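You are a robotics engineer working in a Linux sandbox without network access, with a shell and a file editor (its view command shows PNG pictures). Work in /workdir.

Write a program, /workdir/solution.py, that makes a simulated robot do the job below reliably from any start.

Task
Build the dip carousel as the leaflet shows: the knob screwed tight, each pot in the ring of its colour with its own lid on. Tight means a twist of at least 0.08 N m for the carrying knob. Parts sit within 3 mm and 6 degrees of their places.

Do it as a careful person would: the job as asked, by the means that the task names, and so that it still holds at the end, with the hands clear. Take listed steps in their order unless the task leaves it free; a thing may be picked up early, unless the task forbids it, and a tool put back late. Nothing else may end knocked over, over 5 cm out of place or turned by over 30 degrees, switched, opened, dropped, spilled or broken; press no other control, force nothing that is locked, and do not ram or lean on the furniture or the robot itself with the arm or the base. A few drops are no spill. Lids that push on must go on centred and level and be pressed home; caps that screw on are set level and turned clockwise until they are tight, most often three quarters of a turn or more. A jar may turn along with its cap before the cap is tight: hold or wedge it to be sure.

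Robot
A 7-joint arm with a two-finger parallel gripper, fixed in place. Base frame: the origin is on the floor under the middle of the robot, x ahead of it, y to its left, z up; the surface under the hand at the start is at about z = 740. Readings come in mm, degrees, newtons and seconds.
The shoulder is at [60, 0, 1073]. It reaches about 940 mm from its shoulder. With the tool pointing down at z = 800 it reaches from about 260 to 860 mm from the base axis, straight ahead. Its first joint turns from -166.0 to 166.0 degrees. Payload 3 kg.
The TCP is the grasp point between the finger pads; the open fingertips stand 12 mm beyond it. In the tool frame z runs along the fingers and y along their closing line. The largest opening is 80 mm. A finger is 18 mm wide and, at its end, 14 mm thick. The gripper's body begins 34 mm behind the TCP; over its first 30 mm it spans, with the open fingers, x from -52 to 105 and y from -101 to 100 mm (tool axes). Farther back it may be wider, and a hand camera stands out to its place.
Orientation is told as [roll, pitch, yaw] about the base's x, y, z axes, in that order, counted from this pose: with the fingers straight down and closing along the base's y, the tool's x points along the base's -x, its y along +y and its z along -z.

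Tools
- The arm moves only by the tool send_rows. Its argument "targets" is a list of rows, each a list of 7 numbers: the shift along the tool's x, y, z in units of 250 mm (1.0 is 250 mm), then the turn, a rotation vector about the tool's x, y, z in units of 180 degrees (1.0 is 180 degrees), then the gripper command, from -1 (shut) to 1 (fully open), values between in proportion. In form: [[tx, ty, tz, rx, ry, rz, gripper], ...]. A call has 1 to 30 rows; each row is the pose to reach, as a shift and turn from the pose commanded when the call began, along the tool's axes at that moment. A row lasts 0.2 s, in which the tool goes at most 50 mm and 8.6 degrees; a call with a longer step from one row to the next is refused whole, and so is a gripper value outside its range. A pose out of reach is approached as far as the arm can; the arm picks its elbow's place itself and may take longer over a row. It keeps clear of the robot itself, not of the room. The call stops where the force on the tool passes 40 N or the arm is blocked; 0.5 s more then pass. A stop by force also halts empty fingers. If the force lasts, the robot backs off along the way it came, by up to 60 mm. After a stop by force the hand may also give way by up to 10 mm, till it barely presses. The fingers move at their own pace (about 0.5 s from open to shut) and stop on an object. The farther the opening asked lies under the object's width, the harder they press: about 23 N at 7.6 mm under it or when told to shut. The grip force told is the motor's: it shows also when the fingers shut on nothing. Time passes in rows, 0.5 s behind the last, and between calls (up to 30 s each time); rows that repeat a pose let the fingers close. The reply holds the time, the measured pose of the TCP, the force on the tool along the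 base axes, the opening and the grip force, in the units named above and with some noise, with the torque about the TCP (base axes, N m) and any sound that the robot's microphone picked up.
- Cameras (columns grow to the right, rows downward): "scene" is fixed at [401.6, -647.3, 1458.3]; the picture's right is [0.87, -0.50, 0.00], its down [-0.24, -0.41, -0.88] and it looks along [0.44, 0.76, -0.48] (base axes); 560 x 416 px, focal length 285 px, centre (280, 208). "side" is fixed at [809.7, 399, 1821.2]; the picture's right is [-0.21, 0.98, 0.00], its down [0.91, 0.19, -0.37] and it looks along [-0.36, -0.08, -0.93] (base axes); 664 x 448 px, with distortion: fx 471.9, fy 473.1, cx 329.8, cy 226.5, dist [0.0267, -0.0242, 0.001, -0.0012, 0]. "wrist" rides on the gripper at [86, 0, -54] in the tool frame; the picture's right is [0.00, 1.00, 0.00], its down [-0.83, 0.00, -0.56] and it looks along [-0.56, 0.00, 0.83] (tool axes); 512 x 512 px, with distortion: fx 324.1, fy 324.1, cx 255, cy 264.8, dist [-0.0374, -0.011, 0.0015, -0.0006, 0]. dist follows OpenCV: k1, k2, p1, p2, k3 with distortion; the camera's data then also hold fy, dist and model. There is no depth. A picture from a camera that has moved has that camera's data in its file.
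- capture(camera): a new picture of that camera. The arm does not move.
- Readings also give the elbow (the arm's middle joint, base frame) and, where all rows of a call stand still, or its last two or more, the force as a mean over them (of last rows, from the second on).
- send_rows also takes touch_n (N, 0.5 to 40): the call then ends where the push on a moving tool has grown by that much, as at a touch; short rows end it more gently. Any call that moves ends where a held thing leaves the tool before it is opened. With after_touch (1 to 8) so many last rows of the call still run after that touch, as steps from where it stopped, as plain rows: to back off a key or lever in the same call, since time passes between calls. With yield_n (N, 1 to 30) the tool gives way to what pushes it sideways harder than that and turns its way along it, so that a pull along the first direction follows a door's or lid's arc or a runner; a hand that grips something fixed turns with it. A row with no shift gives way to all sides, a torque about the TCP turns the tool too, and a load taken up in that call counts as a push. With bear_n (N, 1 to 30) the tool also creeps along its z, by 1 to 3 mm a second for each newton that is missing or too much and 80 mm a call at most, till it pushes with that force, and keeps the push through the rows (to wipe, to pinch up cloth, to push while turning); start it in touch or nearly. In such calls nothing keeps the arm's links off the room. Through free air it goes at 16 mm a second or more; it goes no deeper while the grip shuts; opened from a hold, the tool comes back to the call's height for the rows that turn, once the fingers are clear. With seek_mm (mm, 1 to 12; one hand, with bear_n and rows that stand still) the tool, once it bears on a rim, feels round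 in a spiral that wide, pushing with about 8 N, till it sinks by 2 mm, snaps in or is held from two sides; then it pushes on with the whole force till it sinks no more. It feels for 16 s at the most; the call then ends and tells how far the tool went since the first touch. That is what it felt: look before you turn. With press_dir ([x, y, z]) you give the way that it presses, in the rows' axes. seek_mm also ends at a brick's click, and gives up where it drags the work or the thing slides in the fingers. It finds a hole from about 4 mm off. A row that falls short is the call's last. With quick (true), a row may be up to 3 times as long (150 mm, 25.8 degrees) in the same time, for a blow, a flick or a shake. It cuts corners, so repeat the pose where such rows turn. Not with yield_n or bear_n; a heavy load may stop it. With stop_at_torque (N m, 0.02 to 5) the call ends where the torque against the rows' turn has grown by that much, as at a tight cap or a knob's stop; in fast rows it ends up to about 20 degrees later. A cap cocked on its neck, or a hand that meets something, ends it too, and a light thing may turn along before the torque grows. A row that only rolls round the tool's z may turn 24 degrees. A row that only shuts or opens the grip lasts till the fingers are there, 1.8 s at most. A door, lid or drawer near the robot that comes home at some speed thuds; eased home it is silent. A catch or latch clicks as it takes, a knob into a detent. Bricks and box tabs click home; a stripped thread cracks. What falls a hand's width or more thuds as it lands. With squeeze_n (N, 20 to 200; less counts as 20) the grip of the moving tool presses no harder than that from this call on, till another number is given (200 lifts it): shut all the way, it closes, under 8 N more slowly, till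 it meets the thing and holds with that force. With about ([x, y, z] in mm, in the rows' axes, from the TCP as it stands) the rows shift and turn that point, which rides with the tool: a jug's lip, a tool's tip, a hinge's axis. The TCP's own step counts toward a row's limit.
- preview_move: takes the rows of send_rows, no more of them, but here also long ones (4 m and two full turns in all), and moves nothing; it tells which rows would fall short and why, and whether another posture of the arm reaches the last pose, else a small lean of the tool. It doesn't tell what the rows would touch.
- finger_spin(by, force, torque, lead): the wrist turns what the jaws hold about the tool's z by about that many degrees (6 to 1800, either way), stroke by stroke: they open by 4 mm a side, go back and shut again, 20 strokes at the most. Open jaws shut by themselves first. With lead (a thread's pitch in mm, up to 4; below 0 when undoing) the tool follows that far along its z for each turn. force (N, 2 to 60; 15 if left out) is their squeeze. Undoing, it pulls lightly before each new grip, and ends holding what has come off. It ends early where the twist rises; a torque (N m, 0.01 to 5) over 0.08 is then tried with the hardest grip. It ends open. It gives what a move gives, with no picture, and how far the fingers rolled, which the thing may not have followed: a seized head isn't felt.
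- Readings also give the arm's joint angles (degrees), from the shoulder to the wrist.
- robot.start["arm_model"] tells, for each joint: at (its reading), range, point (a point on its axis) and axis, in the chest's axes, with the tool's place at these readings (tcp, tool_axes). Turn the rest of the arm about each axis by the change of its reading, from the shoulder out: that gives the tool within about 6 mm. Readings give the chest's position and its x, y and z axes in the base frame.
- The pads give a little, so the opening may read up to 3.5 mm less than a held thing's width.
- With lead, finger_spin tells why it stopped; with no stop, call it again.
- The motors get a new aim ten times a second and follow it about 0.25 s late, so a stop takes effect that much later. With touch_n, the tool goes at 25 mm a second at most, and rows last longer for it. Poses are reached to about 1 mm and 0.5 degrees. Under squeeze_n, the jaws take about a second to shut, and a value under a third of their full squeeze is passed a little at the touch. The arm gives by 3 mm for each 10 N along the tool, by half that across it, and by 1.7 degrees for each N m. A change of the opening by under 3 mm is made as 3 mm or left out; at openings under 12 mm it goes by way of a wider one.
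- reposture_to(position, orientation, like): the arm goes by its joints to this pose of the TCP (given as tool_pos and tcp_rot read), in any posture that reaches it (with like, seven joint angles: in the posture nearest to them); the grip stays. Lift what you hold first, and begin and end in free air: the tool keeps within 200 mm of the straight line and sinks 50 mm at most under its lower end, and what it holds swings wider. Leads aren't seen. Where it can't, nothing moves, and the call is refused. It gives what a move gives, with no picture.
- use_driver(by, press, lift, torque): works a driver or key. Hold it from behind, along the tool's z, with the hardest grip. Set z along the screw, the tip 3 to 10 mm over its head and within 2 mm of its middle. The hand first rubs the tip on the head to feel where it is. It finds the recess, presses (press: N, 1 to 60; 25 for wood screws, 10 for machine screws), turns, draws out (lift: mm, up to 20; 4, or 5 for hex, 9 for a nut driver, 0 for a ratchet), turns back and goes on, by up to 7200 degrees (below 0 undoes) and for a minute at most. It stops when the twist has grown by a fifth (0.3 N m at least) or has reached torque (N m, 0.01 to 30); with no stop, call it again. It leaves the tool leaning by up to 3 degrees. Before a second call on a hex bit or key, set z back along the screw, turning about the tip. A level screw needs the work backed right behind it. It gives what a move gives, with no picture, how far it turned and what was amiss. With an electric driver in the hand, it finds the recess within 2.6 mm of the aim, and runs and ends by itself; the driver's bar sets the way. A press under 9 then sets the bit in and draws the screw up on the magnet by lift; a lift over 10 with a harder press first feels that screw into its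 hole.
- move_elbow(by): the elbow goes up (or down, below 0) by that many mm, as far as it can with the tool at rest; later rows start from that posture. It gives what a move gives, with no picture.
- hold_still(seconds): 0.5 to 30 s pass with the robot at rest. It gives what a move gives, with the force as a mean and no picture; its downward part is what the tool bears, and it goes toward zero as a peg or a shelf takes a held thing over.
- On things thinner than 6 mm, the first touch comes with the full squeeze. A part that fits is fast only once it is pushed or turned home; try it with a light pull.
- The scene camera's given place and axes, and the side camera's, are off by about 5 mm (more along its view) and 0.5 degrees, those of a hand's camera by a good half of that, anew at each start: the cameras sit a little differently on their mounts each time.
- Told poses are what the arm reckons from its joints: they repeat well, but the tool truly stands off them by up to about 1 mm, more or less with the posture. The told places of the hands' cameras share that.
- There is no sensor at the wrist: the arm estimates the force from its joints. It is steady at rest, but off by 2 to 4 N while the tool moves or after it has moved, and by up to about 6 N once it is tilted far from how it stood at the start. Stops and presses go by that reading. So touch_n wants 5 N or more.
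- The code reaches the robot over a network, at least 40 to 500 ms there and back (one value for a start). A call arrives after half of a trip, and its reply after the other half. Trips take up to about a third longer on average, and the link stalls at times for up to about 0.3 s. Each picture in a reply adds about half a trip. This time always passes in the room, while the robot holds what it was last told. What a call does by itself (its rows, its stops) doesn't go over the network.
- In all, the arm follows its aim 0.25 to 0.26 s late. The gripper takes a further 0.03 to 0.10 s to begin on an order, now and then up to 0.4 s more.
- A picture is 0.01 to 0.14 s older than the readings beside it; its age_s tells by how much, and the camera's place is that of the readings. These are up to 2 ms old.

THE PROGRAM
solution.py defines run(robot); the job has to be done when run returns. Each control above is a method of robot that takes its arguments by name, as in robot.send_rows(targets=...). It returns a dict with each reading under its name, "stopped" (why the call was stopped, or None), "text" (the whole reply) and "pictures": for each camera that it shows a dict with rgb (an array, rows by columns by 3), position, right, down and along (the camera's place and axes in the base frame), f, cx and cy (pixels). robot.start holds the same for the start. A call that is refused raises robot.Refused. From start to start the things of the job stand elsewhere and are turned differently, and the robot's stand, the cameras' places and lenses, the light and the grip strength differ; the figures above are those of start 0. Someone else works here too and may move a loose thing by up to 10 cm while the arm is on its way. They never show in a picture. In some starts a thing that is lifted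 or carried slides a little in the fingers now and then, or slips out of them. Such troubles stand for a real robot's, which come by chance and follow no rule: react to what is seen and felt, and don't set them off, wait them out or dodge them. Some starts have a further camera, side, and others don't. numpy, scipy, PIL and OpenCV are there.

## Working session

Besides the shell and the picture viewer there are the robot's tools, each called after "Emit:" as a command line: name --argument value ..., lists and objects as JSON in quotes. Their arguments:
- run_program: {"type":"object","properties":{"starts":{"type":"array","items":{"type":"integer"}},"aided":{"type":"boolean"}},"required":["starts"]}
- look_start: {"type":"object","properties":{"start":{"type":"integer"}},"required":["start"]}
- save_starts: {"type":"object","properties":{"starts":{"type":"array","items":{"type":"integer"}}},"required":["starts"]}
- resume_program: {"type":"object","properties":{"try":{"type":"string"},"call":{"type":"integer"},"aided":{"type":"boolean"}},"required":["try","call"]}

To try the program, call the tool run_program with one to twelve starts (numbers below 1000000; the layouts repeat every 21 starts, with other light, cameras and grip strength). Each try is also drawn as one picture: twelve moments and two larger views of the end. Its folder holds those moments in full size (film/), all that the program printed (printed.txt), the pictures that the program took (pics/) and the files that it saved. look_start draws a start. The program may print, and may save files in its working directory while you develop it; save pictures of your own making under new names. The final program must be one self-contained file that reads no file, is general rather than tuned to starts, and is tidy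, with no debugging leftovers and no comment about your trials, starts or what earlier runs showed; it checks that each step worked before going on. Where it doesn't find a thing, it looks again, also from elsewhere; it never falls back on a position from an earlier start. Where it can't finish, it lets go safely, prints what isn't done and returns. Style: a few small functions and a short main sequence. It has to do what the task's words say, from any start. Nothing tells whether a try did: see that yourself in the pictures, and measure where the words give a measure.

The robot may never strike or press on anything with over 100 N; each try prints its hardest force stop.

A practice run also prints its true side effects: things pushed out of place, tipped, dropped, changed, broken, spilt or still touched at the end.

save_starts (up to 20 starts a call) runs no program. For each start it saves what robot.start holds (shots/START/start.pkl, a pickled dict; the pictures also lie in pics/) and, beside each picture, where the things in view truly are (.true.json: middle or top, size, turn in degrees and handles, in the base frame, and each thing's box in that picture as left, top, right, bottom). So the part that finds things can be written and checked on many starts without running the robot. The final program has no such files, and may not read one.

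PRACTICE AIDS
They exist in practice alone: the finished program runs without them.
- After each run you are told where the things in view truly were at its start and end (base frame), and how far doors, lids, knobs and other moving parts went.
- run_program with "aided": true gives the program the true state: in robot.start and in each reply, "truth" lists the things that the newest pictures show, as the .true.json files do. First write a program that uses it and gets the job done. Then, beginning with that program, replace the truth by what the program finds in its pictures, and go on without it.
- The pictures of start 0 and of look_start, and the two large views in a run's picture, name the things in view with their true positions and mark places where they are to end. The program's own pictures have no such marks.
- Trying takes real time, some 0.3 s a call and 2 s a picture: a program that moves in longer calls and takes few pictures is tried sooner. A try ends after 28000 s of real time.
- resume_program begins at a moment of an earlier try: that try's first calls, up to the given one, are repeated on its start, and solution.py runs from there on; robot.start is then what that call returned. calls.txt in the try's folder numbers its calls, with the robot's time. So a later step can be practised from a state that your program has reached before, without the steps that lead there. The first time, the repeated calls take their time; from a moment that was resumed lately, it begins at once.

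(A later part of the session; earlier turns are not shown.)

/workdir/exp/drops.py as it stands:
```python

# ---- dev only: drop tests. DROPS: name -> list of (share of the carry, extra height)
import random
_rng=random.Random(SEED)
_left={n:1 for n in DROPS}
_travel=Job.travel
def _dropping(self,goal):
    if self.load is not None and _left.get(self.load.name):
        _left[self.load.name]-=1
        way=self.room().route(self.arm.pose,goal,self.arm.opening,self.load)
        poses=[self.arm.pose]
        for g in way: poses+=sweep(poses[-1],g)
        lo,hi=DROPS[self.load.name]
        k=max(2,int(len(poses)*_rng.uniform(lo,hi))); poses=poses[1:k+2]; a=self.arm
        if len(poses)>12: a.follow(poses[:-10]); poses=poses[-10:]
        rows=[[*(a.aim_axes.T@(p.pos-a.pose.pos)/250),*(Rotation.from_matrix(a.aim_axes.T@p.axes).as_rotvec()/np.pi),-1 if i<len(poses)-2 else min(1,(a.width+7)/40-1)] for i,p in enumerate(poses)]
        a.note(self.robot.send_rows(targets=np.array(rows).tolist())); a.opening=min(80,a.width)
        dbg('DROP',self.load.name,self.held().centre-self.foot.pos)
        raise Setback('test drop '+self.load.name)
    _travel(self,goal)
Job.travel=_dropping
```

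```bash
cd /workdir && sed -n 1,290p src/60_job.py
```

```text
# ---------------------------------------------------------------- finding things


class Job:
    """The robot and what it knows of the table."""

    def __init__(self, robot):
        self.robot, self.arm = robot, Arm(robot)
        self.mishaps = (Setback, robot.Refused, ValueError, cv2.error)
        self.camera = Camera(robot.start["pictures"]["wrist"], self.arm)
        self.foot = self.clutter = None
        self.loose, self.seated, self.rings = {}, {}, {}
        self.lost = {}                              # where parts were last known to be
        self.first_views, self.first_parts = [], []
        self.load = None                            # the held part, in the tool's frame
        self.tight = False
        self.snags = []                             # the poses in which steps with the present part have failed
        self.shifts = cycle((0, 8, -8))             # so that each survey looks from other places

    def known(self, without=None):
        return [part for part in (self.foot, *self.loose.values(), *self.seated.values()) if part.name != without]

    def room(self, without=None):
        return Room(self.clutter, columns_of(self.known(without)), self.snags)

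    def spots(self):
        """Places that are known to be on the table."""
        return [(a.centre + b.centre) / 2 for a, b in combinations_with_replacement(self.first_parts, 2)]

    def look(self, *poses):
        """Views from the poses, or from here."""
        views = []
            if pose is not None:
                self.arm.unwind()
                self.arm.move(pose)
            views.append(View(self.robot.capture(camera="wrist")["pictures"]["wrist"], self.arm, self.camera))
        return views

    def travel(self, goal):
        if self.load is None:
            self.arm.unwind()
        self.arm.move(*self.room().route(self.arm.pose, goal, self.arm.opening, self.load))

    def holds(self):
        return self.load is not None and self.arm.opening == 0 and -5 < self.arm.width - girth(self.load) < 2.5

    def held(self):
        return self.load.carried(self.arm.pos, self.arm.axes)

    def seat(self, name):
        """The part as it is to stand."""
        part = part_named(name)
        under = self.foot
        if part.colour:
            under = self.rings[part.colour] if part.kind == "pot" else self.seated[f"{part.colour} pot"]
        return replace(part, pos=at_height(under.pos, TABLE + SEAT_HEIGHTS[part.kind]))

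    def done(self, name):
        return name in self.seated and (self.tight or name != "knob")


def viewpoint(target, yaw, tilt, distance):
    """The pose in which the camera looks at the target from that far."""
    camera = np.array([86.0, 0, -54]) + distance * np.array([-0.56, 0, 0.83])
    return Pose(target - tool_axes(yaw, tilt) @ camera, yaw, tilt).within_reach()


def lookouts(radius, angles, tilt):
    return [Pose(polar(radius, angle, LOOKOUT), angle, tilt) for angle in angles]


def look_around(job, target, sides):
    """Views of the target from these sides, each from as near as there is room."""
    views, room = [], job.room()
    yaws = azimuth(target) + np.array(sides)
    for yaw in yaws if job.arm.pose.yaw < azimuth(job.arm.pos) else yaws[::-1]:
        poses = [viewpoint(target, yaw, -10, distance) for distance in (270, 330, 390, 450)]
        job.travel(next((pose for pose in poses if room.free(pose, job.arm.opening)), poses[-1]))
        views += job.look()
    return views


def calibrate(job, foot):
    """Looks at the foot from all sides, to learn its place and the camera's error. Returns the views."""
    target, ahead = foot.pos + 60 * UP, azimuth(foot.pos)
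    job.camera.mount[:] = 0
    views = job.look(*(viewpoint(target, ahead + yaw, tilt, 230) for yaw, tilt in ((-85, 10), (0, 25), (85, -15), (175, 0))))
    rough, tries = refind(views[1:2], foot, 30, (10, 10, 0, 0, 0, 0)), []
    for depth in range(-12, 13, 3):   # the rims of the foot's chamfer are easily mistaken for each other
        job.camera.mount[2] = depth
        rough = fit(views, rough, (10, 10, 0, 0, 0, 0), (5, 3, 2, 2, 2) if tries else (12, 8, 5, 3, 2, 2), calibrate=True)
        tries.append((rough, job.camera.mount.copy()))
    foot, job.camera.mount = max(tries, key=lambda pair: pair[0].support)
    dbg("calib", foot.pos, job.camera.mount[:3], np.degrees(job.camera.mount[3:]), job.camera.place, Rotation.from_matrix(job.camera.axes).as_rotvec(degrees=True), [rated([view], foot).support for view in views])  #dbg
    if min(rated([view], foot).support for view in views) < CLEAR:
        raise Setback("the foot is not where it seemed to be")
    job.foot = foot
    job.camera.white = np.median(colours_at(views, foot.pos + circle(50, 26)), 0)
    return views


def find_foot(job):
    views = []
    for pose in lookouts(400, (30, 0, 60, -30, 90, -60), 5):
        job.arm.rise(LOOKOUT)
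        views += job.look(pose)
        found = candidates(views, Grid.around(polar(300, 0, 0), 900, 4.0), [("foot", 0)], NO_COLUMNS)
        if found:
            with suppress(Setback):
                return calibrate(job, found[0])
            views.clear()
    raise Setback("the foot was not found")


def stranger(job, part):
    """Whether what looks a little like a part is some other thing, which has stood there from the beginning."""
    before = rated(job.first_views, part)
    return before.support > CHANCE and before.merit < 100 and not any(part.overlaps(old) for old in job.first_parts)


def echo(job, views, part, blockers=NO_COLUMNS):
    """Whether what looks like a part is a known one, which the pictures show better. An open pot resembles a lid."""
    twins = [other for other in job.known() if other is not job.foot
             and np.linalg.norm(other.centre - part.centre) < (35 if other.colour == part.colour != "" else 10)]
    dbg("   twin", part.support, [rated(views, other, blockers).support for other in twins]) if twins and part.support > 0.3 else 0  #dbg
    return any(rated(views, other, blockers).support > part.support + 0.06 for other in twins)


def scan(job, views, stances):
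    """What may be parts on the table, the best attested first."""
    fixed = [job.foot, *job.seated.values()]
    grid, blockers = Grid.around(polar(500, azimuth(job.foot.pos), 0), 720, 2.5), columns_of(fixed)
    return [part for part in candidates(views, grid, stances, blockers) if part.merit > 25 and not stranger(job, part)
            and stands_free(views, part, blockers) and not any(part.overlaps(other) for other in fixed)]


def survey(job, views=()):
    """Looks over the whole table and notes the loose parts. Returns the views."""
    ahead = azimuth(job.foot.pos) + next(job.shifts)
    wanted = [name for name in ORDER if name not in job.seated]
    stances = [(kind, lean) for kind, lean in STANCES if any(name.endswith(kind) for name in wanted)]
    job.arm.rise(LOOKOUT)
    job.arm.opening = 80.0
    views = [*views, *job.look(*lookouts(420, ahead + np.linspace(40, -44, 4), 5),
                               *lookouts(620, ahead + np.linspace(-45, 30, 5), 10),
                               *lookouts(700, ahead + np.linspace(20, -55, 4), 0),
                               *lookouts(470, ahead + np.linspace(-70, 50, 5), 25))]
    job.lost.update({name: part.centre for name, part in job.loose.items()})
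    job.loose = {}
    for part in scan(job, views, stances):
        if part.name in wanted and not any(part.overlaps(other) for other in job.loose.values()):
            job.loose.setdefault(part.name, part)
    dbg("survey", *(f"{name}:{part.support:.2f}*{part.merit:.0f}" + f"/{part.lean:.0f}" * int(part.lean > 5) for name, part in job.loose.items()), "missing", set(wanted) - set(job.loose))  #dbg
    return views


def get_bearings(job):
    """Finds the foot, the parts and whatever else stands on the table."""
    job.first_views = survey(job, find_foot(job))
    job.first_parts = job.known()
    job.clutter = Clutter(job.first_views, job.first_parts, job.foot)


def find(job, name):
    """Finds a part that has been moved or has fallen: first over the whole table, then from close by."""
    model, places = part_named(name), [job.lost.get(name, job.foot.centre)]
    views = survey(job)
    job.loose.pop(name, None)
    for part in scan(job, views, [(model.kind, lean) for lean in model.shape.stances]):
        if part.name == name and not any(part.overlaps(other) for other in job.known()):
            places = [part.centre] + places * int(np.linalg.norm((part.centre - places[0])[:2]) > 110)
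            break
    found = []
    for place in places:
        views = look_around(job, at_height(place, TABLE + 40), (-85, 0, 85))
        seen = tumbled(views, Grid.around(place, 130 + model.shape.radius, 2.0), name, columns_of(job.known()))
        found += [part for part in seen if part.merit > 20 and not stranger(job, part) and not echo(job, views, part)]
    dbg_found(job, name, found)  #dbg
    if not found:
        raise Setback(f"the {name} was not found")
    part = best_attested(found)[0]
    if not accept(job, part):
        job.loose[name] = part.settled() if part.bottom < TABLE + 2.5 and abs(part.lean - part.stance) < 5 else part


def confirm(job, name):
    """Checks from here that the part is still where it was. Returns its exact place."""
    views, old = job.look(), job.loose.pop(name)
    job.lost[name], blockers = old.centre, columns_of(job.known())
    part = refind(views, old, 25, (5, 5, 0, 0, 0, 15), blockers)
    dbg("confirm", name, part.support, part.centre - old.centre, truth_gap(part))  #dbg
    if part.support < CLEAR or getattr(painted(views, part, blockers), "name", None) != name:
        raise Setback(f"the {name} is not where it was")
    if name == "turntable":
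        part.rings = tuple(ring.seen_from(part.pos, part.frame) for ring in find_rings(views, part, blockers).values())
    return part


def check_load(job, views):
    """Finds how the part lies in the jaws now: it may have slid or swivelled between them, or rolled."""
    held, closing = job.held(), job.arm.axes[:, 1]
    frame = np.stack([np.cross(closing, held.axis), closing, held.axis], 1)
    swivel, rolls = min(200 / held.shape.radius, 8), (-8, -4, 0, 4, 8) if held.rings else (0,)
    guesses = [held.turned(frame @ np.radians([0, angle, roll]), held.centre + job.arm.axes @ [x, 0, z])
               for x, z, angle, roll in product(range(-6, 7, 3), range(-2, 8, 3), (-swivel, 0, swivel), rolls)]
    moved = clearest(fit(views, guess, (3, 0.3, 3, 0.3, 5, 5), (6, 4, 3, 2), frame=frame) for guess in guesses)
    still = fit(views, held, (0.4, 0.3, 0.4, 0.3, 0.5, 1), (3, 2), frame=frame)
    dbg_load(job, still, moved)  #dbg
    if max(moved.support, still.support) < CLEAR:
        raise Setback(f"the {held.name} lies askew in the jaws")
    if moved.support > 1.25 * still.support + 0.06:
        job.load = moved.seen_from(job.arm.pos, job.arm.axes)


def track_foot(job, views, blockers, least):
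    """Follows the carousel if it has been moved by at least that far. Returns whether it has."""
    base = job.seated.get("turntable", job.foot)
    blockers = columns_of([part for part in (*blockers, *job.seated.values()) if part.pos[2] > base.pos[2]])
    seen = refind(views, base, 120, (5, 5, 0, 0, 0, 0), blockers)
    shift = seen.pos - base.pos
    dbg("   foot", shift, seen.support, rated(views, base, blockers).support) if np.linalg.norm(shift) > 1.5 else 0  #dbg
    if np.linalg.norm(shift) < least or seen.support < max(CLEAR, 1.3 * rated(views, base, blockers).support):
        return False
    for part in (job.foot, *job.seated.values(), *job.rings.values()):
        part.pos = part.pos + shift
    return True


def look_at_carousel(job, expected=()):
    """Looks at the carousel from two sides and updates the places of its parts. Returns the views."""
    views = look_around(job, job.foot.pos + 60 * UP, (-85, 85))
    track_foot(job, views, expected, 2)
    if "turntable" in job.seated:
        turntable = job.seated["turntable"]
        rings = find_rings(views, turntable, columns_of([p for p in (*expected, *job.seated.values()) if p is not turntable]))
        dbg("rings", bearing_of(rings["red"].pos - job.foot.pos), [ring.support for ring in rings.values()])  #dbg
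        if np.median([ring.support for ring in rings.values()]) < CLEAR:
            raise Setback("the turntable's rings can't be made out")
        for part in job.seated.values():
            if part.colour:
                part.pos = part.pos + rings[part.colour].pos - job.rings[part.colour].pos
        job.rings = rings
    return views


def accept(job, part):
    """Counts a seen part as seated if it stands in its place. Returns whether it does."""
    seat = job.seat(part.name)
    lowest = TIGHT_KNOB if part.kind == "knob" else seat.pos[2]
    if (part.support < CLEAR or part.lean > 5 or np.linalg.norm((part.pos - seat.pos)[:2]) > 3.5
            or not lowest - 2.8 < part.pos[2] < seat.pos[2] + 2.8):
        return False
    seat.pos = at_height((part if part.colour else seat).pos, (part if part.kind == "knob" else seat).pos[2])
    job.seated[part.name] = seat
    return True


def sits(job, name, views=None):
    """Whether the pictures show the part in its place."""
    job.seated.pop(name, None)
    views = views or look_at_carousel(job, [job.seat(name)])
    seat = job.seat(name)
    above = columns_of([part for part in job.seated.values() if part.kind != "turntable" and part.centre[2] > seat.pos[2]])
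    heights = np.linspace(TIGHT_KNOB, seat.pos[2], 3) if name == "knob" else seat.pos[2:]
    part = clearest(fit(views, replace(seat, pos=at_height(seat.pos, z)), (2, 2, 3, 5, 5, 0), blockers=above) for z in heights)
    dbg("inspect", name, part.support, part.pos - seat.pos, part.lean, truth_of(name))  #dbg
    return not echo(job, views, part, above) and accept(job, part)


# ---------------------------------------------------------------- handling things

HOVER = 60.0   # above a grasp
PROBES = [(0, 0), (1.8, 0), (-1.8, 0), (3.6, 0), (-3.6, 0), (0, 1.8), (0, -1.8), (5.4, 0), (-5.4, 0)]


def centred(load):
    """The load as the closing jaws align it."""
    axis = unit(load.axis * ([0, 1, 0] if endwise(load) else [1, 0, 1]))
    return load.turned(np.cross(load.axis, axis), load.centre * [1, 0, 1])


def pick(job, name, grasp):
    arm, old = job.arm, job.loose[name]
    dbg("pick", name, "yaw-az", wrap(grasp.yaw - azimuth(grasp.pos)), "tilt", grasp.tilt, "r", radius_of(grasp.pos))  #dbg
    arm.opening = opening_for(grasp.holding(old))
    job.travel(grasp.raised(HOVER))
    part = confirm(job, name)
    twist = wrap(bearing_of(part.axis) - bearing_of(old.axis)) if 8 < part.lean < 172 else 0
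    grasp = job.room().grasp(part, grasp.yaw + twist, grasp.tilt)[1]
```

```bash
cd /workdir && sed -n 291,530p src/60_job.py; cat exp/devtail.py; cat mkdrop.sh
```

```text
    arm.move(grasp.raised(HOVER - 15))
    if arm.feel(grasp, 10, step=5):
        raise Setback(f"the hand met something on its way to the {name}")
    arm.jaws(0)
    dbg("grip", arm.width, arm.pos - grasp.pos, "q", arm.reply["joint angles"], grasp.posture()[3:])  #dbg
    job.load = centred(part.seen_from(arm.pos, arm.axes))
    if not job.holds():
        raise Setback(f"the jaws did not close on the {name}")
    arm.move(grasp.raised(HOVER))


def let_go(job):
    """Opens the jaws and draws the hand up."""
    load, job.load = job.load, None
    job.lost[load.name] = load.carried(job.arm.pos, job.arm.axes).centre
    job.arm.jaws(max(opening_for(load), job.arm.width + SLACK))
    job.arm.rise(min(job.arm.pos[2] + HOVER, LOOKOUT))


def park(job):
    """Puts the held part on a free spot of the table."""
    pose, part = best_parking(job.room(), job.load, job.spots())
    if pose is None:
        raise Setback(f"there is no free spot for the {job.load.name}")
    job.travel(pose.raised(HOVER))
    job.arm.move(pose.raised(15))
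    job.arm.feel(pose.raised(-4), 7, step=3)
    dbg("parked", part.centre, part.lean, pose.tilt, job.arm.pos - pose.pos)  #dbg
    rest = part.settled()
    if job.holds() and rest is not None and abs(rest.lean - part.lean) < 10:
        job.loose[part.name] = rest
    let_go(job)


def lower_into(job, seat, yaw):
    """Lowers the load through its seat's mouth; where it stands on the rim, it tries a little to the side."""
    arm, mouth, end = job.arm, MOUTHS.get(seat.kind, ROD_TOP), release_height(seat, job.load)
    for ahead, aside in PROBES:
        place = seat.pos + ahead * heading(yaw) + aside * heading(yaw + 90)
        pose = seating_pose(job.load, at_height(place, mouth), yaw)
        arm.move(pose.raised(5))
        arm.feel(pose.raised(end - mouth - 4 * (end == seat.pos[2])), 8, step=3)
        depth = mouth - job.held().pos[2]
        dbg("down", seat.name, (ahead, aside), "yaw-az", wrap(pose.yaw - azimuth(pose.pos)), "tilt", pose.tilt, "above end", mouth - depth - end, arm.reply["contact_force"], "q", arm.reply["joint angles"], pose.posture()[3:], truth_of(seat.name))  #dbg
        if not job.holds():
            raise Setback(f"the {seat.name} slipped out")
        if depth > min((mouth - end) / 2 - 0.5, 6):
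            return
    raise Setback(f"the {seat.name} does not go in")


def start_thread(job):
    """Turns the knob about its own axis, so that its thread takes."""
    start = job.arm.pose
    place = job.load.carried(start.pos, start.axes).pos
    job.arm.follow([seating_pose(job.load, place, start.yaw - angle) for angle in range(3, FIRST_TURN + 1, 3)])
    dbg("turned", job.arm.reply["stopped"], job.arm.reply["contact_force"], truth_of("knob"))  #dbg


def place(job, name):
    seat = job.seat(name)
    cost, yaw = best_seating(job.room(), job.load, seat)
    if cost == np.inf:
        raise Setback(f"the {name} can't be seated as it is held")
    job.travel(seating_pose(job.load, at_height(seat.pos, MOUTHS.get(seat.kind, ROD_TOP) + 20), yaw))
    views = job.look()
    check_load(job, views)
    if track_foot(job, views, [job.held()], 5):
        raise Setback("the carousel has been moved")
    lower_into(job, seat, yaw)
    if name == "knob":
        start_thread(job)
    let_go(job)


def parking_grasp(job, part, seating_cost, limit):
    """The grasp with which to move the part on the table first, if that makes its way cheaper than the limit."""
    room = job.room(part.name)
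    cost, grasp = best_grasp(room, part, lambda load: parking_tilts(load)[0][0])
    if grasp is None or limit == np.inf:
        return grasp
    parked = best_parking(room, grasp.holding(part), job.spots())[1]
    rest = parked and parked.settled()
    return grasp if rest and cost + best_grasp(room, rest, seating_cost)[0] < limit else None


def draw_near(job):
    """Takes the turntable by one of its rings and slides it towards the robot."""
    arm, room, part = job.arm, job.room("turntable"), job.loose["turntable"]
    rings = find_rings(look_around(job, part.centre, (-85, 85)), part, room.columns).values()
    ring, *others = sorted(rings, key=lambda ring: radius_of(ring.pos))
    hub = part.columns()[1:2]
    grasp = best_grasp(replace(room, columns=np.r_[room.columns, columns_of(others), hub]), ring, lambda load: 0)[1]
    if grasp is None:
        job.lost["turntable"] = job.loose.pop("turntable").centre
        raise Setback("there is no room to take the turntable")
    shifts = [far * heading(azimuth(part.pos) + side) for far in range(30, 111, 10) for side in range(120, 241, 15)]
    shift = min(shifts, key=lambda shift: max(radius_of(part.pos + shift) - 830, 0)
                + max(room.spot_cost(part.pos + share * shift, part.shape.radius) for share in (0.5, 1)))
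    dbg("draw", shift, wrap(grasp.yaw - azimuth(grasp.pos)), grasp.tilt, ring.support)  #dbg
    opening = arm.opening = opening_for(grasp.holding(ring))
    job.travel(grasp.raised(HOVER))
    grasp = replace(grasp, pos=grasp.pos + confirm(job, "turntable").pos - part.pos)
    if not arm.feel(grasp, 10, step=5):
        arm.jaws(0)
        arm.feel(replace(grasp, pos=grasp.pos + shift), 20)
        dbg("drawn", arm.width, arm.reply["stopped"], arm.reply["contact_force"], truth_of("turntable"))  #dbg
        job.loose["turntable"] = replace(part, pos=part.pos + (arm.pos - grasp.pos) * [1, 1, 0])
        arm.jaws(opening)
    arm.rise(arm.pos[2] + HOVER)


def bring(job, name):
    """Carries the part to its seat or, where it lies too awkwardly for that, to a better place on the table."""
    def seating_cost(load):
        return best_seating(room, load, job.seat(name))[0]

    part, room = job.loose[name], job.room(name)
    cost, grasp = best_grasp(room, part, seating_cost)
    detour = parking_grasp(job, part, seating_cost, cost - 25) if cost > 45 else None
    dbg("costs", name, cost, detour is not None)  #dbg
    if detour is not None:
        pick(job, name, detour)
        park(job)
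    elif grasp is not None:
        pick(job, name, grasp)
        place(job, name)
    elif name == "turntable":
        draw_near(job)
    else:
        job.lost[name] = job.loose.pop(name).centre
        raise Setback(f"there is no room to take the {name}")


def at_knob(job):
    """Brings the open jaws round the knob on the rod. Returns their pose."""
    knob = job.seated["knob"]
    grasp = grasp_pose(knob, azimuth(knob.pos) + 45, 0)
    job.arm.opening = opening_for(grasp.holding(knob))
    job.travel(grasp.raised(HOVER))
    if job.arm.feel(grasp, 10):
        raise Setback("the hand met something on its way to the knob")
    return grasp


def spin_knob(job):
    """Runs the knob down its thread. Returns whether it came to a stop."""
    arm, grasp = job.arm, at_knob(job)
    lowest = TIGHT_KNOB + SHAPES["knob"].stances[0] - 1
    for _ in range(6):
        arm.note(job.robot.finger_spin(by=540, force=25, torque=0.2, lead=PITCH))
        dbg("spin", arm.reply["stopped"], arm.pos, arm.pose.yaw, arm.pose.tilt, arm.width, truth_of("knob"))  #dbg
        if arm.reply["stopped"]:
            return True
        arm.move(replace(grasp.at(max(arm.pos[2], lowest)), yaw=arm.pose.yaw))
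    return False


def screw_knob(job):
    """Screws the knob down and twists it tight. One that sticks before it is down is backed off instead."""
    arm = job.arm
    stopped = spin_knob(job)
    if not sits(job, "knob"):
        raise Setback("the knob has come off the rod")
    grasp = at_knob(job)
    try:
        if job.seated["knob"].pos[2] < TIGHT_KNOB + 1.5:
            arm.jaws(0)
            arm.follow([replace(grasp, yaw=grasp.yaw - angle) for angle in range(2, 61, 2)], stop_at_torque=0.3)
            dbg("tighten", arm.reply["stopped"], arm.pose.yaw - grasp.yaw, arm.reply["ft_torque"], truth_of("knob"))  #dbg
            job.tight = "torque" in (arm.reply["stopped"] or "")
        elif stopped:
            arm.note(job.robot.finger_spin(by=-360, force=25, lead=-PITCH))
    finally:
        arm.jaws(opening_for(grasp.holding(job.seated["knob"])))
    arm.rise(arm.pos[2] + HOVER)


def free_hand(job):
    """After a setback: parks a part that is still held, and looks whether the carousel is as it was."""
    if job.holds():
        park(job)
        look_at_carousel(job)
    elif job.load is not None:
        let_go(job)


def mount(job, name):
    """Brings one part to its place, step by step and anew after each setback. Returns whether that worked."""
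    job.snags = []
    for _ in range(16):
        if job.done(name):
            return True
        try:
            free_hand(job)
            if name in job.loose:
                bring(job, name)
            elif name in job.seated:
                screw_knob(job)
            elif not sits(job, name):
                find(job, name)
        except job.mishaps as why:
            print(why)
            job.snags.append(job.arm.pose)
            dbg_scene(job, name)  #dbg
    return job.done(name)


def review(job):
    """Looks whether the lids, and so the pots, are still in their places. Returns whether all are."""
    views = look_at_carousel(job)
    for colour in COLOURS:
        if not sits(job, f"{colour} lid", views):
            sits(job, f"{colour} pot", views)
    return all(map(job.done, ORDER))


def retire(job):
    """Leaves the hand empty and clear of everything."""
    for _ in range(3):
        with suppress(*job.mishaps):
            free_hand(job)
            return job.arm.rise(LOOKOUT)


def run(robot):
    job = Job(robot)
    try:
        get_bearings(job)
        for _ in range(3):
            if not all(mount(job, name) for name in ORDER) or review(job):
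                break
    except job.mishaps as why:
        print(why)
    retire(job)
    left = [name for name in ORDER if not job.done(name)]
    print(f"Not done: {', '.join(left)}." if left else "The carousel is built.")


# ---- dev only
import pickle, traceback, time as _time
NAMES={'marble carousel foot':'foot','bearing ring':'bearing','carousel turntable':'turntable','spacer tube':'spacer','garnish dish':'dish','carrying knob':'knob'}
for _c in COLOURS: NAMES[_c+' dip pot']=_c+' pot'; NAMES[_c+' pot lid']=_c+' lid'
_S={'T':{}, 'shots':[], 'n':0, 't':0}
def _fmt(a):
    if isinstance(a,(float,np.floating)): return f'{a:.2f}'
    if isinstance(a,np.ndarray) and a.ndim==0: return f'{float(a):.2f}'
    if isinstance(a,(list,tuple,np.ndarray)): return '['+' '.join(_fmt(x) for x in a)+']'
    return str(a)[:400]
def dbg(*a):
    with open('log.txt','a') as f: print(f"#{_S['n']} p{len(_S['shots'])} t{_S['t']:.0f}",' '.join(_fmt(x) for x in a),file=f)
_print=print
def print(*a,**k):
    _print(*a,**k)
    if 'file' not in k: dbg('PRINT',*a)
def truth_of(n):
    t=_S['T'].get(n); return '' if t is None else f"T{[int(x) for x in t['centre']]} y{t['yaw']:.0f} t{t['tilt']}"
def truth_gap(p):
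    t=_S['T'].get(p.name); return '' if t is None else p.centre-t['centre']
def dbg_load(job,still,moved):
    o=job.load; a=job.arm; l=moved.seen_from(a.pos,a.axes); t=_S['T'].get(o.name)
    dbg('   load',o.name,'still',still.support,'moved',moved.support,l.centre-o.centre,np.degrees(np.arctan2(l.axis[0],-l.axis[2])-np.arctan2(o.axis[0],-o.axis[2])),*(['TRUE',(np.array(t['centre'])-a.pos)@a.axes-o.centre,t['tilt']] if t else []))
    _S['shots'][-1].update(load=(o.kind,o.colour,o.pos.copy(),o.frame.copy()))
def dbg_scene(job,name):
    import sys
    if not isinstance(sys.exc_info()[1],Setback): dbg('PRINT EXC',traceback.format_exc()[-400:])
    dbg('   state',job.arm.pos,job.arm.width,job.arm.reply['joint angles'],truth_of(name))
class _Rec:
    def __init__(s,r): s.r=r; s.start=r.start; s.Refused=r.Refused; s.last=r.start; s.keep(r.start)
    def keep(s,rep):
        for t in rep.get('truth') or []: _S['T'][NAMES.get(t['name'],t['name'])]=t
        if 'tool_pos' in rep: s.last=rep; _S['t']=rep['time']
    def __getattr__(s,n):
        f=getattr(s.r,n)
        def g(**k):
            rep=f(**k); _S['n']+=1; s.keep(rep)
            if n=='capture':
                d=dict(rep['pictures'][k['camera']]); d['rgb']=cv2.imencode('.png',d['rgb'])[1]
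                d.update(p=np.array(s.last['tool_pos']),R=turn('xyz',s.last['tcp_rot'])@TOOL_DOWN,width=s.last['width'],truth=rep.get('truth'),n=_S['n']); _S['shots'].append(d)
            elif rep.get('stopped') and 'as much as was asked' not in rep['stopped']: dbg('STOP',n,rep['stopped'],rep.get('tool_pos'),rep.get('width'))
            for l in rep['text'].split('\n'):
                if 'sound' in l or 'heard' in l: dbg('SOUND',l)
            return rep
        return g
_run=run
def run(robot):
    try: _run(_Rec(robot))
    except Exception: print(traceback.format_exc()[-700:])
    pickle.dump(_S['shots'],open('shots.pkl','wb'))
    dbg('cpu',_time.process_time())
def dbg_found(job,name,found):
    for p in sorted(found,key=lambda p:-p.evidence)[:4]: dbg('   found',name,p.centre,'lean',p.lean,'sup',p.support,'ev',p.evidence,stranger(job,p),truth_of(name))
#!/bin/bash
# mkdrop.sh seed lo hi [names...]
cd /workdir; ./build.sh dev >/dev/null
s=$1; lo=$2; hi=$3; shift 3
echo "SEED=$s; DROPS={n:($lo,$hi) for n in ORDER if any(k in n for k in '''${*:-a e i o}'''.split())}" >> solution.py
cat exp/drops.py >> solution.py
```

```bash
cd /workdir && cat runs/022_start83/log.txt | cut -c1-330 | head -110
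```

```text
#11 p5 t21 calib [599.92 290.02 740.00] [-1.03 -1.27 -0.91] [-0.09 0.03 -0.05] [86.60 1.15 -54.20] [-26.85 -26.85 87.12] [0.67 0.53 0.64 0.67]
#48 p23 t76 survey turntable:0.73*606 yellow lid:0.69*474 bearing:0.72*413 blue pot:0.58*347 green pot:0.55*347 dish:0.55*306 purple pot:0.54*281 yellow pot:0.64*262 red lid:0.62*248 green lid:0.55*231 blue lid:0.59*215 spacer:0.64*188 knob:0.47*171/90 purple lid:0.55*168 red pot:0.50*116 missing set()
#48 p23 t76 costs bearing 7.59 False
#48 p23 t76 pick bearing yaw-az 51.90 tilt 0 r 573.14
#51 p24 t109 confirm bearing 0.61 [-0.13 0.47 0.00] [-0.38 0.07 0.00]
#54 p24 t114 grip 43.20 [0.48 0.33 -0.60] q [32.20 37.90 14.40 118.70 -20.90 25.90 -37.30] [24.00 -51.86]
#57 p25 t119    load bearing still 0.62 moved 0.64 [0.05 0.07 0.09] 0.01 TRUE [0.28 -0.06 0.80] 0
#59 p25 t125 down bearing [0 0] yaw-az 41.74 tilt 0.20 above end -0.20 [1.40 0.60 0.10] q [17.10 30.30 11.40 113.10 -9.50 37.40 -35.60] [41.89 -41.57] T[600, 290, 836] y-55 t0
#66 p27 t140 inspect bearing 0.70 [0.14 -0.44 -0.14] 0.29 T[600, 290, 773] y-55 t0
#66 p27 t140 costs turntable 12.60 False
#66 p27 t140 pick turntable yaw-az 23.32 tilt -5 r 796.82
#69 p28 t149 confirm turntable 0.29 [-0.77 -0.09 0.00] [-1.13 -0.34 0.00]
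#69 p28 t149 PRINT the turntable is not where it was
#69 p28 t149    state [606.20 579.50 823.80] 44.10 [35.40 64.60 19.40 56.80 -18.40 56.70 -16.90] T[607, 580, 753] y93 t0
#74 p30 t163    foot [1.13 -2.20 0.00] 0.60 0.58
#74 p30 t163 inspect turntable 0.09 [0.12 -0.05 1.96] 1.73 T[607, 580, 753] y93 t0
#111 p48 t217 survey turntable:0.73*610 yellow lid:0.74*314 yellow pot:0.65*297 dish:0.60*280 red lid:0.67*266 purple pot:0.57*247 blue pot:0.56*230 purple lid:0.62*208 green pot:0.52*200 green lid:0.56*177 spacer:0.62*163 blue lid:0.59*154 red pot:0.50*116 knob:0.48*108/90 missing set()
#118 p51 t247    found turntable [606.69 580.28 753.66] lean 0.48 sup 0.64 ev 264.22 False T[607, 580, 753] y93 t0
#118 p51 t247    found turntable [606.83 580.03 754.09] lean 0.26 sup 0.62 ev 252.74 False T[607, 580, 753] y93 t0
#118 p51 t247 costs turntable 13.17 False
#118 p51 t247 pick turntable yaw-az -16.71 tilt -5 r 797.24
#120 p52 t256 confirm turntable 0.28 [-0.72 -0.01 0.00] [-1.03 0.26 0.00]
#120 p52 t256 PRINT the turntable is not where it was
#120 p52 t256    state [606.60 579.90 824.10] 44.10 [45.10 62.60 3.30 57.70 -5.40 54.90 19.50] T[607, 580, 753] y93 t0
#125 p54 t269    foot [1.20 -2.37 0.00] 0.60 0.60
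#125 p54 t269 inspect turntable 0.08 [0.06 0.23 1.62] 1.05 T[607, 580, 753] y93 t0
#162 p72 t322 survey turntable:0.72*397 yellow lid:0.70*352 yellow pot:0.64*319 blue pot:0.59*291 red lid:0.64*255 purple pot:0.54*248 green pot:0.49*175 blue lid:0.59*170 red pot:0.53*154 purple lid:0.58*149 dish:0.56*144 knob:0.48*143/90 green lid:0.55*141 spacer:0.59*120 missing set()
#169 p75 t351    found turntable [606.54 579.89 753.09] lean 0.49 sup 0.64 ev 267.43 False T[607, 580, 753] y93 t0
#169 p75 t351    found turntable [606.48 579.79 753.37] lean 0.33 sup 0.64 ev 264.01 False T[607, 580, 753] y93 t0
#169 p75 t351 costs turntable 13.75 False
#169 p75 t351 pick turntable yaw-az 153.30 tilt 5 r 796.86
#172 p76 t368 confirm turntable 0.41 [0.29 0.40 0.00] [-0.17 0.29 0.00]
#175 p76 t374 grip 28.40 [-0.13 0.21 -0.18] q [32.50 74.70 29.20 50.30 -36.00 57.40 -140.50] [53.06 -151.29]
#179 p77 t383    load turntable still 0.46 moved 0.50 [-0.35 0.01 -0.44] -0.23 TRUE [-0.70 0.40 -0.06] 0
#181 p77 t406 down turntable [0 0] yaw-az 51.75 tilt 5.00 above end 0.10 [0.30 0.90 -1.60] q [16.80 31.50 12.70 110.20 -15.50 43.20 -40.40] [47.66 -47.38] T[600, 290, 832] y-28 t0
#188 p79 t420    foot [0.94 -1.97 0.00] 0.47 0.46
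#188 p79 t420 inspect turntable 0.59 [0.53 -0.13 0.20] 0.49 T[600, 290, 793] y-28 t0
#188 p79 t420 costs spacer 2.90 False
#188 p79 t420 pick spacer yaw-az 124.09 tilt 0 r 565.04
#191 p80 t432 confirm spacer 0.47 [-0.27 0.03 0.00] [-0.53 -0.05 0.00]
#194 p80 t437 grip 25.50 [-0.27 0.55 0.50] q [28.50 35.30 25.40 121.30 -30.20 29.50 -103.30] [25.78 -124.07]
#197 p81 t444    load spacer still 0.40 moved 0.42 [0.67 0.08 -0.91] 0.30 TRUE [0.21 0.43 0.30] 0
#200 p81 t453 down spacer [0 0] yaw-az 41.74 tilt 0.00 above end -0.20 [-0.60 0.60 7.50] q [21.80 29.30 6.70 113.40 -5.60 37.40 -37.90] [45.01 -41.74] T[600, 291, 831] y156 t0
#207 p83 t467 rings -117.77 [0.73 0.73 0.69 0.74 0.76]
#207 p83 t467 inspect spacer 0.58 [-0.11 0.40 -0.07] 0.47 T[600, 290, 831] y156 t0
#207 p83 t467 costs dish 9.09 False
#207 p83 t467 pick dish yaw-az -4.04 tilt -5 r 808.25
#210 p84 t478 confirm dish 0.63 [-0.06 1.19 0.00] [-0.25 -0.12 0.00]
#213 p84 t484 grip 62.90 [-0.45 -0.28 -0.08] q [58.00 78.00 14.50 40.90 -16.90 57.60 9.00] [56.70 4.37]
#216 p85 t491    load dish still 0.42 moved 0.44 [-0.16 0.07 -0.42] 0.59 TRUE [0.20 0.01 0.38] 1
#218 p85 t496 down dish [0 0] yaw-az 41.79 tilt -4.90 above end -0.10 [1.00 0.30 1.70] q [7.40 27.00 20.60 116.50 -10.10 34.80 -36.40] [36.42 -46.50] T[600, 290, 863] y53 t0
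#225 p87 t510 rings -117.76 [0.73 0.71 0.69 0.78 0.74]
#225 p87 t510 inspect dish 0.55 [-0.39 -0.21 0.04] 0.19 T[600, 290, 863] y53 t0
#225 p87 t510 costs knob inf True
#225 p87 t510 pick knob yaw-az 34.80 tilt 5 r 725.86
#228 p88 t520 confirm knob 0.39 [0.13 0.95 0.00] [-0.50 0.72 0.00]
#231 p88 t525 grip 31.00 [-0.02 0.33 -0.50] q [24.00 61.10 18.10 72.10 -23.40 54.70 -21.20] [52.28 -30.61]
#235 p88 t537 parked [442.76 426.60 756.00] 90.00 5.10 [0.74 1.00 0.10]
#237 p88 t539 costs knob 23.66 False
#237 p88 t539 pick knob yaw-az 51.16 tilt 45 r 579.02
#239 p89 t544 confirm knob 0.46 [-3.39 0.45 0.00] [-0.64 0.05 1.00]
#242 p89 t549 grip 30.20 [0.11 -0.33 -0.10] q [44.40 54.00 17.20 87.00 -41.90 83.20 -20.00] [77.91 -26.70]
#245 p90 t556    load knob still 0.46 moved 0.60 [-0.10 0.04 0.33] -2.65 TRUE [0.15 -0.24 0.28] 0
#247 p90 t560 down knob [0 0] yaw-az 91.86 tilt -45.20 above end 0.55 [-1.90 -0.20 2.50] q [-32.30 49.00 57.20 107.70 5.70 52.30 -106.50] [67.09 -130.84] T[600, 290, 889] y-75 t0
#248 p90 t564 turned None [-3.50 -2.30 -0.20] T[600, 290, 889] y-135 t0
#251 p90 t569 unwind [-39.00 32.70 70.20 134.00 33.30 -3.90 -76.30] [599.80 289.60 1099.90]
#252 p90 t572 unwound [27.40 -18.20 0.80 133.80 0.20 64.40 -45.30] [456.10 213.00 1100.60]
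#257 p92 t584 rings -117.73 [0.73 0.71 0.69 0.77 0.75]
#257 p92 t584 inspect knob 0.54 [0.16 -0.08 0.19] 0.38 T[600, 290, 889] y-135 t0
#261 p92 t628 spin None [599.90 290.30 896.60] -107.00 0.10 48.10 T[600, 290, 887] y46 t0
#263 p92 t668 spin None [600.00 290.20 894.30] -107.20 0.40 48.10 T[600, 290, 885] y-134 t0
#265 p92 t709 spin None [599.70 290.00 892.60] -107.50 -0.00 48.10 T[600, 290, 883] y46 t0
#267 p92 t758 STOP finger_spin the twist at the wrist rose to the torque asked for [599.50 290.20 891.50] 48.10
#267 p92 t758 spin the twist at the wrist rose to the torque asked for [599.50 290.20 891.50] -12.10 0.20 48.10 T[600, 290, 881] y-74 t0
#272 p94 t770 rings -117.73 [0.72 0.70 0.68 0.75 0.75]
#272 p94 t770 inspect knob 0.54 [0.18 -0.44 -7.30] 0.17 T[600, 290, 881] y-74 t0
#276 p94 t781 STOP send_rows stopped in row 3: the torque grew by the amount asked; the commanded pose is now the measured one [599.70 290.20 890.80] 30.70
#276 p94 t781 tighten stopped in row 3: the torque grew by the amount asked; the commanded pose is now the measured one -3.44 [-0.19 0.09 0.05] T[600, 290, 881] y-74 t0
#278 p94 t784 costs red pot 13.05 False
#278 p94 t784 pick red pot yaw-az 29.78 tilt 5 r 413.91
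#280 p95 t793 confirm red pot 0.69 [0.73 0.42 0.00] [0.64 0.04 0.00]
#283 p95 t798 grip 47.80 [-0.14 0.46 0.00] q [14.50 18.30 -11.90 149.00 4.80 17.50 -31.60] [17.70 -22.39]
#287 p96 t809    load red pot still 0.56 moved 0.55 [1.01 0.04 -0.59] -0.27 TRUE [1.44 -0.17 0.43] 0
#289 p96 t813 down red pot [0 0] yaw-az -174.20 tilt 5.00 above end -0.60 [-1.70 0.10 6.50] q [11.00 24.00 12.00 129.10 -9.60 22.60 -179.80] [23.38 -186.90] T[569, 229, 811] y66 t0
#296 p98 t830 rings -117.36 [0.68 0.71 0.68 0.77 0.73]
#296 p98 t830 inspect red pot 0.57 [0.50 1.12 0.86] 0.52 T[569, 229, 812] y66 t0
#296 p98 t830 costs yellow pot 14.37 False
#296 p98 t830 pick yellow pot yaw-az 81.42 tilt -15 r 791.81
#298 p98 t844 STOP send_rows stopped in row 7: the force on the tool passed its limit at 40 N (the readings are from after the stop); the commanded pose is now the measured one [840.80 -19.30 958.90] 61.80
#298 p98 t844 PRINT the arm did not get to its pose (stopped in row 7: the force on the tool passed its limit at 40 N (the readings are from after the stop); the commanded pose is now the measured one)
#298 p98 t844    state [840.80 -19.30 958.90] 61.80 [-3.60 50.20 -1.70 59.90 17.40 68.50 -90.70] T[851, -19, 762] y-173 t0
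#298 p98 t844 costs yellow pot 22.82 False
#298 p98 t844 pick yellow pot yaw-az 41.42 tilt -20 r 791.81
#300 p99 t853 confirm yellow pot 0.58 [-0.44 0.55 0.00] [0.13 -0.09 0.00]
#303 p99 t858 grip 47.60 [0.27 -0.21 0.10] q [-0.60 61.10 -3.10 70.60 27.50 36.20 -62.20] [35.49 -60.05]
#307 p100 t870    load yellow pot still 0.47 moved 0.52 [-1.19 -0.01 0.19] 0.31 TRUE [0.32 0.16 -0.76] 0
#309 p100 t874 down yellow pot [0 0] yaw-az 117.81 tilt -20.00 above end -0.50 [-1.90 0.10 6.00] q [4.30 40.40 16.10 97.50 8.20 54.30 -128.00] [56.91 -134.53] T[650, 240, 811] y-73 t0
#316 p102 t888 rings -117.21 [0.69 0.59 0.66 0.77 0.74]
#316 p102 t888 inspect yellow pot 0.65 [0.86 -0.01 0.99] 0.54 T[650, 240, 812] y-73 t0
#316 p102 t888 costs green pot 94.36 False
#316 p102 t888 pick green pot yaw-az -14.43 tilt -15 r 681.79
#318 p103 t906 confirm green pot 0.60 [0.25 0.12 0.00] [0.54 -0.01 0.00]
#321 p103 t911 grip 47.80 [-0.34 0.01 0.00] q [19.10 43.50 -4.70 105.80 -3.40 16.20 19.00] [16.92 24.63]
#325 p104 t928    load green pot still 0.45 moved 0.54 [-1.01 -0.07 0.33] 0.39 TRUE [0.58 -0.01 -0.67] 0
#327 p104 t932 down green pot [0 0] yaw-az -168.10 tilt -15.10 above end 0.40 [0.00 0.20 3.60] q [3.50 56.60 36.60 75.70 -33.70 74.10 -175.00] [68.78 -189.69] T[663, 322, 812] y-47 t0
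#335 p106 t950 rings -117.19 [0.67 0.61 0.68 0.78 0.75]
#335 p106 t950 inspect green pot 0.57 [0.38 0.54 0.61] 0.61 T[663, 322, 812] y-47 t0
#335 p106 t950 costs blue pot 9.77 False
#335 p106 t950 pick blue pot yaw-az 47.33 tilt 0 r 507.50
#338 p107 t961 confirm blue pot 0.60 [0.01 0.51 0.00] [0.15 0.81 0.00]
```

```bash
cd /workdir && grep -n -B3 -A12 "met something" runs/022_start76/log.txt | cut -c1-330; echo ----; grep -n "green pot" runs/022_start79/log.txt | cut -c1-300; cat show.py; cat exp/drops.py
```

```text
68-#193 p50 t652 costs yellow pot 10.66 False
69-#193 p50 t652 pick yellow pot yaw-az 153.11 tilt 0 r 729.11
70-#196 p51 t669 confirm yellow pot 0.65 [-0.96 -0.14 0.00] [-1.11 -0.66 0.00]
71:#198 p51 t674 PRINT the hand met something on its way to the yellow pot
72-#198 p51 t674    state [784.10 87.70 796.00] 62.00 [-9.60 55.50 21.90 78.50 -23.10 50.60 -141.60] T[816, 131, 762] y-177 t0
73-#203 p53 t688 rings -4.26 [0.74 0.77 0.78 0.81 0.74]
74-#203 p53 t688 inspect yellow pot 0.19 [0.93 0.67 1.25] 1.74 T[816, 131, 762] y-177 t0
75-#240 p71 t754 survey yellow pot:0.69*400 purple pot:0.67*368 green pot:0.65*357 blue pot:0.66*341 yellow lid:0.71*300 purple lid:0.64*265 red lid:0.70*265 blue lid:0.67*261 green lid:0.61*231 missing set()
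76-#247 p74 t787    found yellow pot [816.30 131.18 762.21] lean 0.55 sup 0.73 ev 270.15 False T[816, 131, 762] y-177 t0
77-#247 p74 t787    found yellow pot [816.33 131.19 762.13] lean 0.54 sup 0.73 ev 269.41 False T[816, 131, 762] y-177 t0
78-#247 p74 t787    found yellow pot [816.21 131.21 762.52] lean 178.66 sup 0.65 ev 175.82 False T[816, 131, 762] y-177 t0
79-#247 p74 t787    found yellow pot [816.23 131.25 762.51] lean 178.51 sup 0.64 ev 174.24 False T[816, 131, 762] y-177 t0
80-#247 p74 t787 costs yellow pot 36.50 False
81-#247 p74 t787 pick yellow pot yaw-az -139.84 tilt 35 r 767.59
82-#248 p74 t801 unwind [47.10 61.00 -52.20 45.40 33.80 87.60 88.40] [756.10 296.20 1099.20]
83-#249 p74 t805 unwound [23.90 -18.20 -0.70 133.80 -0.30 64.30 -44.80] [473.90 176.30 1100.40]
----
2:#47 p23 t88 survey yellow pot:0.68*617 turntable:0.75*527 yellow lid:0.74*507 red lid:0.69*420 bearing:0.75*381 red pot:0.63*359 dish:0.60*348 green pot:0.66*276 purple pot:0.60*269 blue pot:0.59*258 blue lid:0.65*237 green lid:0.60*235 purple lid:0.59*232 spacer:0.63*225 knob:0.49*218/90 missing 
81:#216 p54 t733 costs green pot inf False
82:#216 p54 t733 PRINT there is no room to take the green pot
85:#221 p56 t748 inspect green pot 0.24 [0.15 0.05 1.15] 1.21 T[952, -6, 762] y20 t0
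86:#258 p74 t814 survey yellow lid:0.73*348 blue pot:0.60*284 red lid:0.66*278 purple pot:0.58*244 green lid:0.63*234 purple lid:0.59*205 blue lid:0.63*176 green pot:0.63*162 missing set()
87:#265 p77 t849    found green pot [952.58 -7.22 761.48] lean 1.51 sup 0.65 ev 228.38 False T[952, -6, 762] y20 t0
88:#265 p77 t849    found green pot [952.56 -7.25 761.52] lean 1.50 sup 0.65 ev 227.06 False T[952, -6, 762] y20 t0
89:#265 p77 t849    found green pot [952.98 -7.27 760.22] lean 178.40 sup 0.62 ev 162.62 False T[952, -6, 762] y20 t0
90:#265 p77 t849    found green pot [953.40 -6.95 760.28] lean 176.82 sup 0.56 ev 139.65 False T[952, -6, 762] y20 t0
91:#265 p77 t849 costs green pot inf False
92:#265 p77 t849 PRINT there is no room to take the green pot
97:#273 p79 t880 inspect green pot 0.24 [0.46 -0.56 1.23] 0.22 T[952, -6, 762] y20 t0
100:#312 p97 t953 survey yellow lid:0.73*364 red lid:0.71*317 purple lid:0.62*287 blue pot:0.60*275 purple pot:0.59*258 green pot:0.65*257 blue lid:0.63*191 green lid:0.61*174 missing set()
101:#319 p100 t987    found green pot [952.37 -6.79 762.35] lean 1.83 sup 0.64 ev 222.26 False T[952, -6, 762] y20 t0
102:#319 p100 t987    found green pot [952.38 -6.79 762.34] lean 1.84 sup 0.64 ev 221.55 False T[952, -6, 762] y20 t0
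103:#319 p100 t987    found green pot [953.28 -6.66 760.66] lean 176.43 sup 0.55 ev 136.17 False T[952, -6, 762] y20 t0
104:#319 p100 t987    found green pot [953.32 -6.65 760.55] lean 176.28 sup 0.55 ev 135.01 False T[952, -6, 762] y20 t0
105:#319 p100 t987 costs green pot inf False
106:#319 p100 t987 PRINT there is no room to take the green pot
111:#327 p102 t1015 inspect green pot 0.22 [0.88 -0.08 1.31] 1.17 T[952, -6, 762] y20 t0
116:#368 p120 t1090 survey red lid:0.69*346 yellow lid:0.76*346 purple pot:0.61*280 blue pot:0.60*264 green pot:0.64*256 purple lid:0.62*237 blue lid:0.64*213 green lid:0.61*201 missing set()
121:#380 p123 t1135    found green pot [952.16 -6.78 762.90] lean 1.81 sup 0.64 ev 220.30 False T[952, -6, 762] y20 t0
122:#380 p123 t1135    found green pot [952.14 -6.78 762.92] lean 1.80 sup 0.64 ev 219.98 False T[952, -6, 762] y20 t0
123:#380 p123 t1135    found green pot [952.60 -6.99 761.44] lean 178.46 sup 0.59 ev 152.99 False T[952, -6, 762] y20 t0
124:#380 p123 t1135    found green pot [952.62 -6.99 761.42] lean 178.46 sup 0.59 ev 152.49 False T[952, -6, 762] y20 t0
125:#380 p123 t1135 costs green pot inf False
126:#380 p123 t1135 PRINT there is no room to take the green pot
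129:#385 p125 t1156 inspect green pot 0.23 [0.45 -0.36 1.03] 0.41 T[952, -6, 762] y20 t0
132:#425 p143 t1230 survey yellow lid:0.76*386 red lid:0.67*294 blue pot:0.60*290 purple pot:0.59*260 green lid:0.63*241 purple lid:0.61*234 blue lid:0.63*179 green pot:0.65*173 missing set()
133:#432 p146 t1263    found green pot [951.87 -6.88 762.61] lean 1.76 sup 0.64 ev 220.29 False T[952, -6, 762] y20 t0
134:#432 p146 t1263    found green pot [951.88 -6.87 762.59] lean 1.75 sup 0.64 ev 220.13 False T[952, -6, 762] y20 t0
135:#432 p146 t1263    found green pot [952.79 -6.58 760.92] lean 176.49 sup 0.55 ev 134.42 False T[952, -6, 762] y20 t0
136:#432 p146 t1263    found green pot [952.79 -6.55 760.81] lean 176.30 sup 0.55 ev 134.16 False T[952, -6, 762] y20 t0
137:#432 p146 t1263 costs green pot 34.33 False
138:#432 p146 t1263 pick green pot yaw-az 160.44 tilt 55 r 891.90
139:#434 p147 t1273 confirm green pot 0.77 [0.01 -0.22 0.00] [-0.11 -1.10 0.00]
141:#441 p148 t1291    load green pot still 0.52 moved 0.71 [-0.02 0.16 -1.18] 0.01 TRUE [-0.57 -0.13 -1.69] 0
142:#443 p148 t1296 down green pot [0 0] yaw-az 80.16 tilt 55.30 above end -0.00 [0.20 3.20 3.50] q [63.10 70.30 -37.60 60.90 -15.70 77.90 -62.80] [87.47 -51.99] T[679, 358, 811] y-30 t1
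144:#450 p150 t1313 inspect green pot 0.74 [-0.05 0.08 0.49] 0.65 T[679, 358, 812] y-30 t0
from dev import *
import sys
def session(run):
    V,T,cam=load(f'runs/{run}/shots.pkl')
    import re
    l=[l for l in open(f'runs/{run}/log.txt') if ' calib ' in l][-1]; a=[np.array(x.split(),float) for x in re.findall(r'\[([^\]]*)\]',l)]
    cam.mount[:]=np.r_[a[1],np.radians(a[2])]; cam.place=a[3]; cam.axes=Rotation.from_rotvec(a[4],degrees=True).as_matrix()
    V,T,cam=load(f'runs/{run}/shots.pkl',cam); foot=Part('foot',a[0]); cam.white=np.median(colours_at(V[:6],foot.pos+circle(50,26)),0)
    return V,T,cam,foot
def held(v):
    k,c,p,a=v.raw['load']; return Part(k,p.copy(),a.copy(),c).carried(v.raw['p'],v.raw['R'])
def sheet(ims,n=4,name='v/m.png'):
    ims=list(ims)
    while len(ims)%n: ims.append(ims[0]*0)
    cv2.imwrite(name,np.vstack([np.hstack(ims[i:i+n]) for i in range(0,len(ims),n)]))
if __name__=='__main__':
    V,T,cam,foot=session(sys.argv[1]); ims=[]
    for i in sys.argv[2:]:
        v=V[int(i)-1]; im=overlay(v,[held(v)] if 'load' in v.raw else [],1); cv2.putText(im,i,(5,20),0,.7,(0,255,255),2); ims.append(im)
    sheet(ims,min(4,len(ims)))

# ---- dev only: drop tests. DROPS: name -> list of (share of the carry, extra height)
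import random
_rng=random.Random(SEED)
_left={n:1 for n in DROPS}
_travel=Job.travel
def _dropping(self,goal):
    if self.load is not None and _left.get(self.load.name):
        _left[self.load.name]-=1
        way=self.room().route(self.arm.pose,goal,self.arm.opening,self.load)
        poses=[self.arm.pose]
        for g in way: poses+=sweep(poses[-1],g)
        lo,hi=DROPS[self.load.name]
        k=max(2,int(len(poses)*_rng.uniform(lo,hi))); poses=poses[1:k+2]; a=self.arm
        if len(poses)>12: a.follow(poses[:-10]); poses=poses[-10:]
        rows=[[*(a.aim_axes.T@(p.pos-a.pose.pos)/250),*(Rotation.from_matrix(a.aim_axes.T@p.axes).as_rotvec()/np.pi),-1 if i<len(poses)-2 else min(1,(a.width+7)/40-1)] for i,p in enumerate(poses)]
        a.note(self.robot.send_rows(targets=np.array(rows).tolist())); a.opening=min(80,a.width)
        dbg('DROP',self.load.name,self.held().centre-self.foot.pos)
        raise Setback('test drop '+self.load.name)
    _travel(self,goal)
Job.travel=_dropping
```

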